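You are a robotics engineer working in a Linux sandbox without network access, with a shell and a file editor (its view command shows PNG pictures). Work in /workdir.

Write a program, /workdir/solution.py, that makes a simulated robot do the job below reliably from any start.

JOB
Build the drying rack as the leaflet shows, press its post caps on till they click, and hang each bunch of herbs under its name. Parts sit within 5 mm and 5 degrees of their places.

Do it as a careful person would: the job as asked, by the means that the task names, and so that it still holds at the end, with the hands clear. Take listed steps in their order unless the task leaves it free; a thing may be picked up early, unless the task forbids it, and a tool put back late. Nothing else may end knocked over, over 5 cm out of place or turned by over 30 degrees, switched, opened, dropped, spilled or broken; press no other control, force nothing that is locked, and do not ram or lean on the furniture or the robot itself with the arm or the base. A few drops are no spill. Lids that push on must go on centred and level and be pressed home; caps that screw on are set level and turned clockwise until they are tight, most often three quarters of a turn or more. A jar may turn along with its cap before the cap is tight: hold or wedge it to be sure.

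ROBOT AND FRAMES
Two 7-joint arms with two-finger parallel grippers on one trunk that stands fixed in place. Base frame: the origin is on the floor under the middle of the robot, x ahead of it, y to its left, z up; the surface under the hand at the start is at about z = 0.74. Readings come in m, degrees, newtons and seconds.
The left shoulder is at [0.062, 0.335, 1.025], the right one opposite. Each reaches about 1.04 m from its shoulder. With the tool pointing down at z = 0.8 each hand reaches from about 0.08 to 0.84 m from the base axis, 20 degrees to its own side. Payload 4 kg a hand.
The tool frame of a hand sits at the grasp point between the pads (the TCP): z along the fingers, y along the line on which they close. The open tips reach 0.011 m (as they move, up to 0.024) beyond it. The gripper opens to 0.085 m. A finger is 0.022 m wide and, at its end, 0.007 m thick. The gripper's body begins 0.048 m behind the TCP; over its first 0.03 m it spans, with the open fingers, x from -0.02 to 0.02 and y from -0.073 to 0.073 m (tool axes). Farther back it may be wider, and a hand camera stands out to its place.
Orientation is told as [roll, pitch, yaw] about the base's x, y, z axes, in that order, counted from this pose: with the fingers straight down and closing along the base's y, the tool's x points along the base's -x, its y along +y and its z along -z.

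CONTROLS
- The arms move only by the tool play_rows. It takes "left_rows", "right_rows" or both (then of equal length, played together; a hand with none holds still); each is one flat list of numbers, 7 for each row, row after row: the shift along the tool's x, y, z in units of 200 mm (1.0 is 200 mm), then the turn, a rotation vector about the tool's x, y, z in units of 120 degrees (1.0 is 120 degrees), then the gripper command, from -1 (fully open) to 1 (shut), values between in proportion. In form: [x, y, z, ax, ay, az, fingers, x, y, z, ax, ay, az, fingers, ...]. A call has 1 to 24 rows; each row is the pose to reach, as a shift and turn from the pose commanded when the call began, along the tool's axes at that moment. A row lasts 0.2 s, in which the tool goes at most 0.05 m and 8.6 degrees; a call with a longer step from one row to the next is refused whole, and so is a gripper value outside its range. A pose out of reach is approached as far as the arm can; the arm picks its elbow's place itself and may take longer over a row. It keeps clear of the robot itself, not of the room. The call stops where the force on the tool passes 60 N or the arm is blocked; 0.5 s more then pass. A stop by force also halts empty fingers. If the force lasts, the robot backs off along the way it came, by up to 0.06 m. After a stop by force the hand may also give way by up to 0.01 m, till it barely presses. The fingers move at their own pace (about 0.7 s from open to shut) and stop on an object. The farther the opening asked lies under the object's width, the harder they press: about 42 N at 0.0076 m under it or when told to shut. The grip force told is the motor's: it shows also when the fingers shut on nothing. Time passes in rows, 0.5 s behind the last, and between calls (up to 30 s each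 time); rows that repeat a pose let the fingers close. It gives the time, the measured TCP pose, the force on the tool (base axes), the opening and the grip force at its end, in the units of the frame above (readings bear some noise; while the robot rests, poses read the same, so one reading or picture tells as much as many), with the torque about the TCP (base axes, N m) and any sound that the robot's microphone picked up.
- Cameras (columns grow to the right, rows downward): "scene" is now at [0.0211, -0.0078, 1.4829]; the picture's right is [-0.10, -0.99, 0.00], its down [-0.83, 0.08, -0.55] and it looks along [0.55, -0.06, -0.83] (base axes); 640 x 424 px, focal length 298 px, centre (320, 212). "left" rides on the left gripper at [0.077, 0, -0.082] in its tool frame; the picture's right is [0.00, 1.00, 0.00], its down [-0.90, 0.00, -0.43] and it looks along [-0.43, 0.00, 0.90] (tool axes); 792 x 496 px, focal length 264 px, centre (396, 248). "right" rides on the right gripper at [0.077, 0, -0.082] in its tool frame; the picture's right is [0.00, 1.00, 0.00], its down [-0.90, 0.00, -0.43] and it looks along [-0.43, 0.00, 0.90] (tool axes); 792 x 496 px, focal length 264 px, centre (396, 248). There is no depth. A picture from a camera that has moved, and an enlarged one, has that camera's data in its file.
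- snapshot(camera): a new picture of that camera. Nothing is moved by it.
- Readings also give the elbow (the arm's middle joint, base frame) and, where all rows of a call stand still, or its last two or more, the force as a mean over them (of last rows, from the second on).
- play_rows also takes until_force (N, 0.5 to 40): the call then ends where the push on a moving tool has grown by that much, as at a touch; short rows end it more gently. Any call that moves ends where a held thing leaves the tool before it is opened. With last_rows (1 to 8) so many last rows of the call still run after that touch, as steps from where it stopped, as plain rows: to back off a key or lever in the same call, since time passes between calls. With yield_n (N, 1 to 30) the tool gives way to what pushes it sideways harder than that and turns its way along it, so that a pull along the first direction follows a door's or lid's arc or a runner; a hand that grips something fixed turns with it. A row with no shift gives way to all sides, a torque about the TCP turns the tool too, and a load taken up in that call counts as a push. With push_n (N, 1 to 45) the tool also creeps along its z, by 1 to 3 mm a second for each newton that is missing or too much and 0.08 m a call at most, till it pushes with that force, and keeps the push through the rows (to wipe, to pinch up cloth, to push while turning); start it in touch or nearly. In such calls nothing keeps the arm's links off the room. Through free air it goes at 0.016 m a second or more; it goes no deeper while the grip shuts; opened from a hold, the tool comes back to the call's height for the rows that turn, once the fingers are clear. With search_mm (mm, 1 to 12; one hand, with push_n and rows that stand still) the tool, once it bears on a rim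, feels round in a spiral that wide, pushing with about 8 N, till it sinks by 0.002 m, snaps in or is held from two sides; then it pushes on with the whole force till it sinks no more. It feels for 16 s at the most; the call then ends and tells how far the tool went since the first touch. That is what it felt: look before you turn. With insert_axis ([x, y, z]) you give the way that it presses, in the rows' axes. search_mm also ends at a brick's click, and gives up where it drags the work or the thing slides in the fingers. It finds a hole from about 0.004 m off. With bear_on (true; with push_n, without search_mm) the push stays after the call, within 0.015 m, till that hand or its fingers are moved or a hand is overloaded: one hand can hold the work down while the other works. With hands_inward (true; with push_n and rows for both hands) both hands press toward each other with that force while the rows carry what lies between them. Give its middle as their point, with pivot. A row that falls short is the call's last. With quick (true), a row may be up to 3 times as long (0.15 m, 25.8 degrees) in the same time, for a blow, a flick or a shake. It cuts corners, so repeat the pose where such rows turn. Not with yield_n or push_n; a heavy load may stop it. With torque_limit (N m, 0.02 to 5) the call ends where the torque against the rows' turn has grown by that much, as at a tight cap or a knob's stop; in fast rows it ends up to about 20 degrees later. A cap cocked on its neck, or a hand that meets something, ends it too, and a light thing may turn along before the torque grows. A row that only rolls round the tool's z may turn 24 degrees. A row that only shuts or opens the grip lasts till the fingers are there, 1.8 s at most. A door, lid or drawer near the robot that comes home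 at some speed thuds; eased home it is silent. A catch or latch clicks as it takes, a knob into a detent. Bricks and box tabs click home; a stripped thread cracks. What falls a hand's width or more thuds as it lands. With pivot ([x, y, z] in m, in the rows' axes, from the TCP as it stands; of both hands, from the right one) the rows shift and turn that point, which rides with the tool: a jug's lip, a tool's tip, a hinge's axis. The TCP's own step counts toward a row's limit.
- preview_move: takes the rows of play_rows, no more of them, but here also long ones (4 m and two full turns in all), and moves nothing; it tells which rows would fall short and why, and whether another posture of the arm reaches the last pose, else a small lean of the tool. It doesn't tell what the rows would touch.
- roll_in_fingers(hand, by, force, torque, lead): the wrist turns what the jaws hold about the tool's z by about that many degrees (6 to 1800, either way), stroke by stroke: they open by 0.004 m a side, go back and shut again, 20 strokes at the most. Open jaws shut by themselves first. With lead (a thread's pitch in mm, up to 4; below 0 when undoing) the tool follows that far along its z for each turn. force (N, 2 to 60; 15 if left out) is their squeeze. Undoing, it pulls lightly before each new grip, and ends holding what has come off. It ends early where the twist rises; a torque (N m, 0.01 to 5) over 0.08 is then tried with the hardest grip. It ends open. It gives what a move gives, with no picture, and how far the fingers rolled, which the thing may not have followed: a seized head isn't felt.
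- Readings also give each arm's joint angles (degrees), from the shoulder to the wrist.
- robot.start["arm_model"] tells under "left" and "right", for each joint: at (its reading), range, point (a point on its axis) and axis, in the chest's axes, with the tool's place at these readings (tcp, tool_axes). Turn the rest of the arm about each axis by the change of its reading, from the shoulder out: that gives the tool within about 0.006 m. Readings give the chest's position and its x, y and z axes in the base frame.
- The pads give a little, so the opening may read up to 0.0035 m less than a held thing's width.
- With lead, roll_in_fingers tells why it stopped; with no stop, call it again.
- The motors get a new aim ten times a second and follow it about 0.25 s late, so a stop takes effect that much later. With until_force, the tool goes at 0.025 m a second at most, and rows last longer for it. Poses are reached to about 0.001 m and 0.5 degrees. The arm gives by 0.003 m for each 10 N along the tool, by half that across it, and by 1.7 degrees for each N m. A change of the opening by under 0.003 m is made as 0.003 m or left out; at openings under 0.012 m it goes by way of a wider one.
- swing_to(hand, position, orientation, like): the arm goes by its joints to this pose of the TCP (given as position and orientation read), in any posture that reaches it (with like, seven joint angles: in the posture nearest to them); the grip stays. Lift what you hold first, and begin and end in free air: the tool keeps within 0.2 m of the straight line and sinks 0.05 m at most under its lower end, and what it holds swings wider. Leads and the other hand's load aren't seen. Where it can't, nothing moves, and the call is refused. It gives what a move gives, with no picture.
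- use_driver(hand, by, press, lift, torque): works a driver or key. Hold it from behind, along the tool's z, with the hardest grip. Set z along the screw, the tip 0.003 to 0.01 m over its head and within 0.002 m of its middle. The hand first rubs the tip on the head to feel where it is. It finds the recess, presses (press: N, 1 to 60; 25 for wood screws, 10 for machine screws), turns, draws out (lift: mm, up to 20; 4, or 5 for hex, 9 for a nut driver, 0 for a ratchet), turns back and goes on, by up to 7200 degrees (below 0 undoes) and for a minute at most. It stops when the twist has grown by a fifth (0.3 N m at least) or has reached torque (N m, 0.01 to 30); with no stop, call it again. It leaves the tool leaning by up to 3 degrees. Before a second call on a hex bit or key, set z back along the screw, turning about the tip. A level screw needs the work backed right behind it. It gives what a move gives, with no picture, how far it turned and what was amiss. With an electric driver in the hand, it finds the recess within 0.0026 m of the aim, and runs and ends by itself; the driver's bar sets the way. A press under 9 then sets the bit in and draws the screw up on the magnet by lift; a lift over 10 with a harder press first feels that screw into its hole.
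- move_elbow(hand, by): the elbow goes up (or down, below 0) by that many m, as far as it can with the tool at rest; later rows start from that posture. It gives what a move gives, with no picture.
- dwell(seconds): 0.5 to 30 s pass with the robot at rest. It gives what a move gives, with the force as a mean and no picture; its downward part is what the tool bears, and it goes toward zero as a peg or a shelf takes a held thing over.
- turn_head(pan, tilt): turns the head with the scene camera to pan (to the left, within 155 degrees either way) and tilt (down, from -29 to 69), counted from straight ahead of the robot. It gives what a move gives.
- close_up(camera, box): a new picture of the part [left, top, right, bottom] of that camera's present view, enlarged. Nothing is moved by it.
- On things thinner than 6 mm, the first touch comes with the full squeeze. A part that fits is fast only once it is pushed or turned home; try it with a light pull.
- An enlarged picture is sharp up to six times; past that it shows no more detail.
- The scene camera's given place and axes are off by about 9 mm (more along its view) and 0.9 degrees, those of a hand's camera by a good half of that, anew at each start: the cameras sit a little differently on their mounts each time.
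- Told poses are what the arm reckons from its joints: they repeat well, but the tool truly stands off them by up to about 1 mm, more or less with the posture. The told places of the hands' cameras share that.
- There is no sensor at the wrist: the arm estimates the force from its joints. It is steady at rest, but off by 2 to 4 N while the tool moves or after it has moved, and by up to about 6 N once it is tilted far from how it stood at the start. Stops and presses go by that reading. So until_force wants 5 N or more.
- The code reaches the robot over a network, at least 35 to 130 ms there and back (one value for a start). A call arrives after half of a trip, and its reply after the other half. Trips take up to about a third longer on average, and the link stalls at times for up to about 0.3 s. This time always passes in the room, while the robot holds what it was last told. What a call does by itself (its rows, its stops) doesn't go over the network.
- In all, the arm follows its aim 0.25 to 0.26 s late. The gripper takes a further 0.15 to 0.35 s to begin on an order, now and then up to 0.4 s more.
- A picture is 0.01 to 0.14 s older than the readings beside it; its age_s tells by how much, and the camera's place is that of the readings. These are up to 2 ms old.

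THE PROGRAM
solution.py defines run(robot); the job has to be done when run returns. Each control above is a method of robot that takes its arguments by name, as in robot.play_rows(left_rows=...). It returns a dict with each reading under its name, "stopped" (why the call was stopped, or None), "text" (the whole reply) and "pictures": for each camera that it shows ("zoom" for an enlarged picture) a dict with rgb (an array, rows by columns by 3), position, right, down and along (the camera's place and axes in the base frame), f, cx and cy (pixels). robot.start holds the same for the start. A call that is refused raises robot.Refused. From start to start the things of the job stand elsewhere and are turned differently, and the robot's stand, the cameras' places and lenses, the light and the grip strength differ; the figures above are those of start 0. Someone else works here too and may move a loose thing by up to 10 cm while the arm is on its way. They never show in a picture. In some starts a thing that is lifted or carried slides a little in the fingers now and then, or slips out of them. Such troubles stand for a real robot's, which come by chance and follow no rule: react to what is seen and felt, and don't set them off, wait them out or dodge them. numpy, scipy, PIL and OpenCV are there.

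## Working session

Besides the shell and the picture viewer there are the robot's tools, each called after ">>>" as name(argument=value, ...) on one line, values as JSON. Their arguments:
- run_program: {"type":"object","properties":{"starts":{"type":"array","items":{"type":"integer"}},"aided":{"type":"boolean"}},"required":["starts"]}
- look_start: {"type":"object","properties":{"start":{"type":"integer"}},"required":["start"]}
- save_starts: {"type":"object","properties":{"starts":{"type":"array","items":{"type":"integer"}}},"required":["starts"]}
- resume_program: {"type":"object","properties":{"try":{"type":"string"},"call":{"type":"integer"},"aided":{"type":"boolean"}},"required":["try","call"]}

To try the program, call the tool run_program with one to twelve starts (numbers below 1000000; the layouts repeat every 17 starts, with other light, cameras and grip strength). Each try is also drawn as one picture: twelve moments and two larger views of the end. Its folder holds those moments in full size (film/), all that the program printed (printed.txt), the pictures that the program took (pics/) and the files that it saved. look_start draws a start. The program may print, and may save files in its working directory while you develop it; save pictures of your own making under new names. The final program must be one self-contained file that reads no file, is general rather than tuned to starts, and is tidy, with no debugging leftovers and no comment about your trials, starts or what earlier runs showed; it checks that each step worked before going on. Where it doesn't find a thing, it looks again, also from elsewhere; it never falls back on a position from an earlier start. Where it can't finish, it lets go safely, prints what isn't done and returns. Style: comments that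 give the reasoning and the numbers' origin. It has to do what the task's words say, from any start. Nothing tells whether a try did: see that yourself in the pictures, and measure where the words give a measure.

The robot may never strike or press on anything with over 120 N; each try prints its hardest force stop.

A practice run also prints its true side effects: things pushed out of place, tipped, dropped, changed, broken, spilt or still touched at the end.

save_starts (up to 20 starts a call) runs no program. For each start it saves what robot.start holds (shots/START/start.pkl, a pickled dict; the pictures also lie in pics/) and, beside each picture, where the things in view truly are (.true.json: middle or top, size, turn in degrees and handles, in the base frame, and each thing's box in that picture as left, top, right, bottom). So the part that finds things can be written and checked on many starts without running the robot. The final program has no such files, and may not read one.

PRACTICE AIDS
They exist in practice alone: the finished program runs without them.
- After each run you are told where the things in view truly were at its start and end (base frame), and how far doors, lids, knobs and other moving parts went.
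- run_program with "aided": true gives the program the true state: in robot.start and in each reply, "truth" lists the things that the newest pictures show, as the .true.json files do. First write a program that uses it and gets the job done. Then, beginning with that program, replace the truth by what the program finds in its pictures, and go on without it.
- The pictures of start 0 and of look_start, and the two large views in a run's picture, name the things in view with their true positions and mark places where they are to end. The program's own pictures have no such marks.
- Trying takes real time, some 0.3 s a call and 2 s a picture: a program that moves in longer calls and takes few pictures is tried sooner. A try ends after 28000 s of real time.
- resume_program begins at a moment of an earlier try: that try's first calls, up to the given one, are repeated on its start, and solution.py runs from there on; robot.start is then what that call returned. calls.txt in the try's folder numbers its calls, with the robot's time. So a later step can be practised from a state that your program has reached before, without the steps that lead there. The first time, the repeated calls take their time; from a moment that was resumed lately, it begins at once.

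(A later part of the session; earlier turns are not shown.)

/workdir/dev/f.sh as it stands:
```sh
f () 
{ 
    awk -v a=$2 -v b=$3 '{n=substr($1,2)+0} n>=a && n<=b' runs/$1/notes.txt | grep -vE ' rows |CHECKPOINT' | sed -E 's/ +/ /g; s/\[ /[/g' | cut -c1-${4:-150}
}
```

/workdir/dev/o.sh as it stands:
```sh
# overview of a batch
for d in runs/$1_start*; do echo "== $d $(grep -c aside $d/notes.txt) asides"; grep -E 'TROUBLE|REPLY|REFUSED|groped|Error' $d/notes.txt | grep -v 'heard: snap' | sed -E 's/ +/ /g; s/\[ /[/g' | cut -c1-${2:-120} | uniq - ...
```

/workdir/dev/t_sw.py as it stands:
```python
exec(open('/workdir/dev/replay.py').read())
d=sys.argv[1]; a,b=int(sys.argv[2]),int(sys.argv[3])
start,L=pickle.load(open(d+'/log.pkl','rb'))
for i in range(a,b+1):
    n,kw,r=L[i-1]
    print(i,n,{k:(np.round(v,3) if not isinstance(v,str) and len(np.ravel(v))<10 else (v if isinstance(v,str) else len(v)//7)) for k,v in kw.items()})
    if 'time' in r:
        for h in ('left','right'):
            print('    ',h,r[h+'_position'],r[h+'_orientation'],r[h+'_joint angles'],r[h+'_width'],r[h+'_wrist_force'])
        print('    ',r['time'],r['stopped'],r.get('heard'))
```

```bash
cd /workdir; bash dev/o.sh 041 110; for d in runs/041_*; do echo -n "$(grep -c snap $d/notes.txt) "; done; echo; grep -h REPLY runs/041_*/notes.txt | sed 's/^\[[^]]*\] //' | cut -c1-80 | sed 's/[0-9.]\+/N/g' | sort | uniq -c | sort -rn | head
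```

```text
== runs/041_start156 2 asides
1 [582 1077s] TROUBLE the bunch is not where it lay
== runs/041_start157 3 asides
== runs/041_start158 1 asides
5 [470 876s] REFUSED it found no way there; nothing moved
== runs/041_start159 1 asides
1 [291 552s] TROUBLE the screen is not where it lay
1 [358 675s] TROUBLE the rack has been moved
== runs/041_start160 3 asides
1 [389 752s] TROUBLE the cap does not lie as it seemed to
== runs/041_start161 1 asides
== runs/041_start162 2 asides
1 [116 256s] TROUBLE the key is not where it lay
1 [412 772s] TROUBLE the cap does not lie as it seemed to
== runs/041_start163 1 asides
1 [48 127s] REPLY stopped in row 7 (right hand): the held thing left the tool; the commanded pose is now the mea
1 [48 127s] TROUBLE the post slipped out of the right hand
1 [91 210s] REPLY the right tool went since the first touch: [0.0003, 0.0001, -0.0262] | stopped in row 1 (right
1 [93 210s] groped -0.38 [0.1 -0.07 0.38]
== runs/041_start164 1 asides
1 [26 78s] TROUBLE the screen is not where it lay
1 [90 213s] REPLY stopped in row 5 (right hand): the held thing left the tool; the commanded pose is now the mea
1 [90 213s] TROUBLE the post slipped out of the right hand
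== runs/041_start165 6 asides
1 [27 83s] TROUBLE the post is not where it lay
1 [175 374s] TROUBLE the key is not where it lay
1 [392 760s] TROUBLE the rack is not where it stood
2 [787 1500s] REFUSED it found no way there; nothing moved
== runs/041_start166 3 asides
== runs/041_start167 2 asides
1 [241 479s] TROUBLE the rack has been moved
1 [381 732s] TROUBLE the cap does not lie as it seemed to
1 [481 913s] TROUBLE the bunch is not where it lay
1 [495 942s] REFUSED it found no way there; nothing moved
4 4 4 4 4 4 4 4 4 4 4 4 
     24 REPLY heard: snap
      2 REPLY stopped in row N (right hand): the held thing left the tool; the commanded
      1 REPLY the right tool went since the first touch: [N, N, -N] | sto
```

View /workdir/runs/041_start165/film.png

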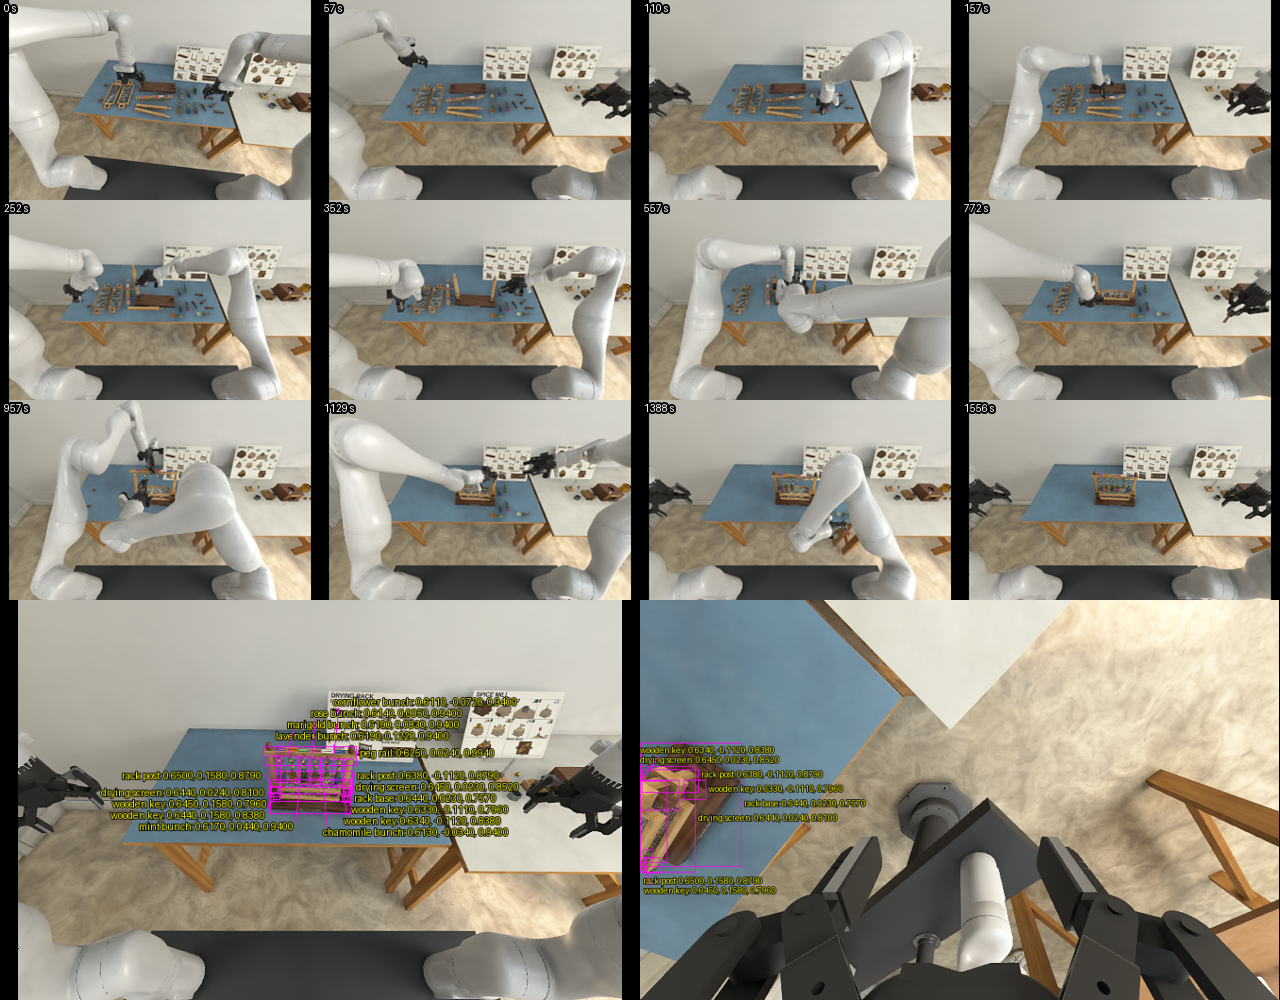

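```bash
cd /workdir; . dev/f.sh; f 041_start165 355 410 180 | grep -v "shifted"; python3 dev/t_sw.py runs/041_start165 384 392 | grep -v "^     left" | cut -c1-200
```

```text
[357 706s] measure 2 0.72 0.92 208 [0.37 -0.09 -0.33 -0.1 -0.16 0.82] [0.38 0.24 -0.26 0.02 -0.09 -0.07] [-0.16 -0.19 2.88]
[357 706s] aim 12.0 [0.41 1.18 -0.28]
[361 710s] measure 2 0.81 0.96 189 [0.45 -0.86 -0.29 -2.23 0.02 0.14] [-0.08 -1.31 0.84 -0.05 -0.01 0.04] [-0.98 -0.27 3.19]
[361 710s] aim 4.0 [-0.02 -0.89 1.36]
[365 717s] measure 2 0.72 0.95 198 [-0.17 0.02 0.25 -0.19 -0.06 0.04] [0. 0.39 -0.28 0.02 0.01 -0.04] [-0.74 -0.38 3.14]
[365 717s] aim 4.0 [-0.24 0.59 -0.42]
[368 723s] pushed 33.0 32.9 [-0.9 0. -1.4]
[370 723s] measure 2 0.82 0.93 183 [0.19 -0.03 -0.23 -0.42 -0.09 -0.09] [-0.81 -0.2 0.44 -0.07 -0.07 0.12] [-0.63 -0.24 3.21]
[370 723s] reach 35.0 32.59 [32.49 -2.65 0.32]
[373 733s] pushed -2.0 0.3 [-0.6 -0.4 0.3]
[375 733s] measure 2 0.81 0.4 162 [0.05 -0.01 -0.22 0.36 -0.09 -0.29] [-0.36 17.03 1.07 -0.14 0.07 2.13] [-0.5 0.03 3.27]
[375 733s] reach 0.0 17.43 [17.46 0.42 0.34]
[377 738s] pushed -2.0 10.84 [0.3 -0.8 -1.2]
[379 738s] measure 2 0.82 0.8 179 [0.06 0.02 -0.09 -0.06 -0.17 -0.32] [0.52 5.31 0.03 -0.28 -0.21 0.72] [-0.55 -0.05 3.23]
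[379 738s] reach 0.0 16.25 [16.27 0.48 0.04]
[382 746s] pushed -2.0 -1.39 [-3.5 -2. -0.5]
[384 746s] measure 2 0.79 0.49 175 [-0.06 0.07 0.05 0.21 -0.17 -0.31] [-0.28 15.64 -0.31 0.21 0.06 0.93] [-0.54 -0.06 3.24]
[384 746s] reach 0.0 15.65 [15.66 1.08 -0.14]
[387 750s] measure 2 0.69 0.37 221 [-0.21 -0.15 0.34 -1.37 0.49 0.46] [1.15 -4.24 2.15 0.22 -0.04 -0.74] [-0.92 0.26 3.36]
[391 754s] measure 2 0.66 0.3 195 [0.18 0.1 0.21 0.4 -0.79 -0.17] [2.2 -1.25 -0.19 0.21 0.42 0.34] [-1.04 -0.41 1.07]
[392 760s] TROUBLE the rack is not where it stood
[397 776s] rack 0 0.72 474 [0.63 -16.86 -4.3 0.3 0.29 -1.41]
[402 795s] watch 23 [0.91 0.29 -0.29]
[403 795s] rack 0 0.74 300 [-0.28 0.4 0.96 -0.09 -0.13 0.06]
[405 795s] measure 2 0.77 0.9 190 [-0.31 -0.02 0.03 0.24 0.73 0.54] [0.85 0.33 2.38 -0.23 0.02 0.03] [-0.34 0.33 2.16]
[409 801s] measure 2 0.76 0.94 201 [0.03 0.03 0.02 0.29 0.04 -0.09] [-0.1 0.19 -0.5 0.01 -0.02 0. ] [-0.17 0.4 2.26]
[409 801s] aim 12.0 [-0.17 -0.12 -0.59]
384 close_up {'camera': 'left', 'box': array([356, 163, 495, 251])}
385 play_rows {'right_rows': 10}
     right [0.5704, -0.1044, 0.8582] [-4.3, -30.2, -2.6] [32.4, 35.2, -4.6, 105.9, 57.4, 29.3, 91.6] 0.0199 [1.2, -0.5, 0.1]
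     749.6 None None
386 close_up {'camera': 'right', 'box': array([244, 224, 552, 416])}
387 close_up {'camera': 'left', 'box': array([311, 152, 474, 254])}
388 play_rows {'right_rows': 3}
     right [0.5664, -0.1077, 0.8615] [-4.8, -29.5, 0.4] [30.5, 34.1, -6.1, 106.9, 57.2, 28.6, 95.3] 0.0199 [1.0, 0.4, -2.8]
     753.1 None None
389 play_rows {'right_rows': 2}
     right [0.5661, -0.1078, 0.8614] [-4.9, -29.5, 0.4] [30.6, 34.1, -6.0, 107.0, 57.3, 28.6, 95.1] 0.0199 [1.1, 0.0, -3.0]
     754.1 None None
390 close_up {'camera': 'right', 'box': array([244, 224, 550, 416])}
391 close_up {'camera': 'left', 'box': array([306, 155, 471, 258])}
392 play_rows {'right_rows': 14}
     right [0.5054, -0.1065, 0.8619] [-5.4, -29.7, 0.6] [38.1, 29.9, -3.2, 116.0, 62.3, 27.9, 83.8] 0.0199 [1.5, -0.1, -1.4]
     759.5 None None
```

View /workdir/runs/041_start165/fit_0379.jpg

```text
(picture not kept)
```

```bash
cd /workdir; . dev/f.sh; f 041_start165 409 445 180 | grep -v "shifted"; sed -n 1,178p src/25_parts.py
```

```text
[409 801s] measure 2 0.76 0.94 201 [0.03 0.03 0.02 0.29 0.04 -0.09] [-0.1 0.19 -0.5 0.01 -0.02 0. ] [-0.17 0.4 2.26]
[409 801s] aim 12.0 [-0.17 -0.12 -0.59]
[411 807s] pushed 33.0 33.1 [0.6 0.4 -2.2]
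[413 807s] measure 2 0.84 0.89 178 [0.12 0.04 -0.03 0.04 -0.25 0.05] [0.28 1.61 0.22 -0.55 -0.04 -0. ] [-0.37 0.36 2.27]
[413 807s] reach 35.0 34.55 [34.51 -1.5 -0.81]
[415 814s] pushed -2.0 -1.64 [-1.5 -0.5 -0.8]
[417 814s] measure 2 0.72 0.85 126 [0.28 -0.03 -0.57 1.34 0.4 0.52] [0.04 1.03 -0.59 0.02 -0.11 0.12] [-0.52 0.5 2.19]
[417 814s] reach 0.0 0.92 [0.98 1.42 -0.79]
[421 820s] holds the upper right key 0.81 217 0.95 [0.08 -1.03 1.02 2.65 1.9 0.64]
[421 820s] fill the upper screen left 2.04 [0.66 0.46 0.75]
[426 835s] confirm screen 0.94 0.95 149 [-0.46 -0.15 0.98 0.03 -0.05 0.11]
[429 841s] took screen 7.9 43.2 [-1.1 -0.3 0.4]
[430 841s] confirm screen 0.95 0.9 128 [-0.22 -0.49 -0.24 -0.02 -0.02 0.06]
[432 847s] swing right 2 [-7.9 1.3 29.4 99. -0.5 80.1 -7.5] to [63.04 42.37 -19.23 96.68 89.84 92.28 -50.74] 0.47
[436 856s] watch 59 [0.6 0.78 -0.19]
[437 856s] rack 0 0.64 503 [-1.19 0.32 1.02 0.96 0.1 -0.24]
[439 856s] measure 2 0.94 0.72 93 [0.23 0.14 0.18 0.09 -0.14 -0.07] [0.26 -3.14 0.11 0.52 0.17 -0.5 ] [-1.36 0.59 1.12]
[443 862s] measure 2 0.69 0.72 85 [-0.04 -0.06 -0.37 -0.34 0.06 -0.06] [-1.34 -0.53 0.27 -0.01 -0.07 0.11] [-1.9 0.25 0.02]
[443 862s] aim 12.0 [-0.86 1.33 0.65 -1.11 1.34 0.65]
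# The sizes are in mm, measured on the parts in close pictures. The rack's frame is the base's:
# x along it, y to the back, z up from its underside. The lettered side is its front.
POST_X = 135           # sockets, screen ears and rail holes from the middle
SOCKET_TOP = 34
SOCKET_FLOOR = 4
POST_SHOULDER = 241    # from the post's foot, as are the next two
POST_TIP = 270
KEY_HOLES = (52, 94)   # middles of the 9 x 13 holes for the 8 x 12 keys
RAIL_HEIGHT = 18
CAP_HEIGHT = 28
PEG_PITCH = 39
PEG_TIP = 49           # from the rail's middle line; the knob is its last 6 mm
LOOP = 14.1            # from the middle of a bunch's diamond loop to its corners


def base_shape():
    s = Shape()
    s.box((-160, -55, 0), (160, 55, 18.5))
    for x in (-POST_X, POST_X):
        s.collar(x, 44, 20.8, 18.5, SOCKET_TOP, without=[(2, 0)])
    return s.done()


def post_shape():
    """Its foot is at the origin and its key holes run along y."""
    s = Shape()
    s.box((-10, -10, 0), (10, 10, POST_SHOULDER))
    s.rod((0, 0, POST_SHOULDER), (0, 0, POST_TIP - 3), 6)
    s.rod((0, 0, POST_TIP - 3), (0, 0, POST_TIP), 6, 3.5)
    s.ring((0, 0, POST_TIP), X, Y, 3.5, 8)
    s.solid((-4.5, -4.5, POST_SHOULDER), (4.5, 4.5, POST_TIP))
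    for z, side in itertools.product(KEY_HOLES, (-1, 1)):
        s.mouth((0, 10 * side, z), 4.5 * X, 6.4 * Z, side * Y)
    return s.done()


def screen_shape():
    s = Shape()
    s.box_edges((-113, -45, 0), (113, 45, 16))
    s.mouth((0, 0, 16), 105 * X, 37 * Y, Z)
    for side in (-1, 1):
        s.solid((-113, 45 * side, 0), (113, 37 * side, 16))
        s.solid((114 * side, -45, 0), (105 * side, 45, 16))
        s.collar(POST_X * side, 42, 22.5, 0, 16, without=[(0, int(side < 0))])
        s.mouth((POST_X * side, 0, 0), 11.25 * X, 11.25 * Y, -Z)
    return s.done()


def peg_x(index):
    return (index - 2.5) * PEG_PITCH


def rail_shape():
    """Its pegs point to the front, each under a 37 x 17 label."""
    s = Shape()
    s.box((-152, -12, 0), (152, 12, RAIL_HEIGHT))
    for side, z in itertools.product((-1, 1), (0, RAIL_HEIGHT)):
        s.ring((POST_X * side, 0, z), X, Y, 6.5)
    for x in map(peg_x, range(6)):
        s.rod((x, -12, 9), (x, 6 - PEG_TIP, 9), 2.9)
        s.rod((x, 6 - PEG_TIP, 9), (x, 3.5 - PEG_TIP, 9), 3, 4.8)
        s.rod((x, 2.5 - PEG_TIP, 9), (x, -PEG_TIP, 9), 4.8, 2.8)
        s.solid((x - 2.2, -12, 6.8), (x + 2.2, -PEG_TIP, 11.2))
        corners = np.array([(-1, -1, 0), (1, -1, 0), (1, 1, 0), (-1, 1, 0)]) * (18.5, 8.5, 0) + (x, 0, RAIL_HEIGHT)
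        for i in range(4):
            s.line(corners[i - 1], corners[i])
    return s.done()


def key_shape():
    """Its shaft runs along y from the origin, where the head begins. The tip tapers sideways only."""
    s = Shape()
    s.box((-10, -29, -6), (10, 0, 6))
    s.box((-4, 0, -6), (4, 37, 6), without=[(1, 0), (1, 1)])
    s.solid((-1.6, 37, -6), (1.6, 42, 6))
    for a in (-1, 1):
        s.line((-1.6, 42, 6 * a), (1.6, 42, 6 * a), Y, a * Z)
        s.line((1.6 * a, 42, -6), (1.6 * a, 42, 6))
        for b in (-1, 1):
            s.line((4 * a, 37, 6 * b), (1.6 * a, 42, 6 * b), a * X, b * Z)
    return s.done()


def cap_shape():
    """Its mouth is at the origin and its dome at +z."""
    s = Shape()
    profile = ((0, 11), (15, 11), (19, 10.3), (23, 8.4), (26, 5.5))
    for (z0, r0), (z1, r1) in zip(profile, profile[1:]):
        s.rod((0, 0, z0), (0, 0, z1), r0, r1)
    s.ring((0, 0, 0), X, Y, 10.8)
    s.ring((0, 0, 0), X, Y, 7.1, 12)  # its bore is chamfered
    s.ring((0, 0, 1.2), X, Y, 5.9, 12)
    s.solid((-9.8, -4.5, 0), (9.8, 4.5, 19))
    s.solid((-4.5, -9.8, 0), (4.5, 9.8, 19))
    s.solid((-7.6, -7.6, 0), (7.6, 7.6, 20))
    s.solid((-4, -4, 0), (4, 4, 27))
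    return s.done()


def bunch_shape():
    """The middle of its loop is the origin; it hangs along -z, and a peg passes along y."""
    s = Shape()
    corners = LOOP * np.array([X, Z, -X, -Z])
    for i in range(4):
        s.rod(corners[i - 1], corners[i], 1.35)
    s.rod((0, 0, -36), (0, 0, -19), 6.2)      # the twine
    s.rod((0, 0, -19), (0, 0, -13.5), 4.5)    # the stems' ends
    s.solid((-4.3, -4.3, -50), (4.3, 4.3, -14))
    s.solid((-8, -7, -70), (8, 7, -50))
    s.solid((-13, -11, -104), (13, 11, -70))
    return s.done()


def pad_shape(opening):
    """What a hand's own camera sees of its 22 x 37.5 pads, in the tool frame: the dark inner
    faces and the pale strips beside them."""
    s = Shape()
    y, z = opening / 2 / MM, tip_reach(opening) / MM
    for side in (-1, 1):
        s.line((-11, side * y, z - 3), (-11, side * y, z - 37))
        s.line((-8, side * y, z), (8, side * y, z))
        for out in (1.1, 6.3):
            s.line((11, side * (y + out), z - 3), (11, side * (y + out), z - 37))
        s.line((11, side * (y + 1.5), z - 37.5), (11, side * (y + 6), z - 37.5))
    return s.done()


class Kind:
    """A kind of part: its shape, how many the kit has, its outer bulk (boxes, mm), its tone
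    and the ways it can lie on the table, the usual one first."""

    def __init__(self, name, shape, count, bulk, tone, lies):
        self.name, self.shape, self.count, self.tone = name, shape, count, tone
        self.bulk = np.sort(np.array(bulk, float), axis=1) * MM
        self.corners = np.array([c for lo, hi in self.bulk for c in itertools.product(*zip(lo, hi))])
        self.middle = (self.corners.min(0) + self.corners.max(0)) / 2
        self.length = np.ptp(self.corners, axis=0).max()
        self.balls = self.filled()
        self.rests = [shift(z=-apply(R, self.corners - self.middle)[:, 2].min()) @ R @ pose(-self.middle) for R in lies]

    def lie(self, T):
        """How it lies at T: the nearest of its rests, and the heading by which that is turned."""
        rest = max(self.rests, key=lambda rest: rest[2, :3] @ T[2, :3])
        return rest, heading((T @ inv(rest))[:, 0])

    def filled(self):
        """The bulk filled with balls (x, y, z, radius), for keeping it clear while it is carried."""
        balls = []
        for lo, hi in self.bulk:
            radius = max((hi - lo).min() / 2, 6 * MM)
            steps = [np.linspace(a + radius, b - radius, int((b - a) / radius / 2.5) + 1) if b - a > 2.6 * radius
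                     else [(a + b) / 2] for a, b in zip(lo, hi)]
            balls += [(*c, 1.3 * radius) for c in itertools.product(*steps)]
        return np.array(balls)


FLAT = np.eye(4)
BASE = Kind("base", base_shape(), 1, [[(-160, -55, 0), (160, 55, 18.5)], [(-157, -22, 18), (-113, 22, 34)],
                                      [(113, -22, 18), (157, 22, 34)]], "dark", [FLAT])
POST = Kind("post", post_shape(), 2, [[(-10, -10, 0), (10, 10, 241)], [(-6, -6, 241), (6, 6, 270)]], "light",
            [turn(Y, 90), turn(Y, 90) @ turn(Z, 90)])
SCREEN = Kind("screen", screen_shape(), 2,
              [[(-113, -45, 0), (113, -37, 16)], [(-113, 37, 0), (113, 45, 16)], [(-113, -45, 0), (-105, 45, 16)],
               [(105, -45, 0), (113, 45, 16)], [(-156, -21, 0), (-113, 21, 16)], [(113, -21, 0), (156, 21, 16)]],
              "light", [FLAT])
RAIL = Kind("rail", rail_shape(), 1, [[(-152, -12, 0), (152, 12, 18)]]
            + [[(peg_x(i) - 4, -PEG_TIP, 5), (peg_x(i) + 4, -12, 13)] for i in range(6)], "light", [FLAT])
KEY = Kind("key", key_shape(), 4, [[(-10, -29, -6), (10, 0, 6)], [(-4, 0, -6), (4, 42, 6)]], "dark",
           [FLAT, turn(Y, 90)])
CAP = Kind("cap", cap_shape(), 2,
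           [[(-11, -11, 0), (11, 11, 17)], [(-8, -8, 17), (8, 8, 23)], [(-4, -4, 23), (4, 4, 28)]], "dark",
           [turn(X, angle) for angle in (90, 0, 120, 150)])  # the facets of its dome let it rest aslant
BUNCH = Kind("bunch", bunch_shape(), 6,
             [[(-15, -12, -108), (15, 12, -68)], [(-9, -8, -68), (9, 8, -48)], [(-6, -6, -48), (6, 6, -14)],
              [(-15, -1, -14), (15, 1, 16)]], "herb", [turn(X, 90)])
KINDS = (SCREEN, BASE, RAIL, POST, BUNCH, KEY, CAP)  # large first: their outlines hold look-alikes of the small
```

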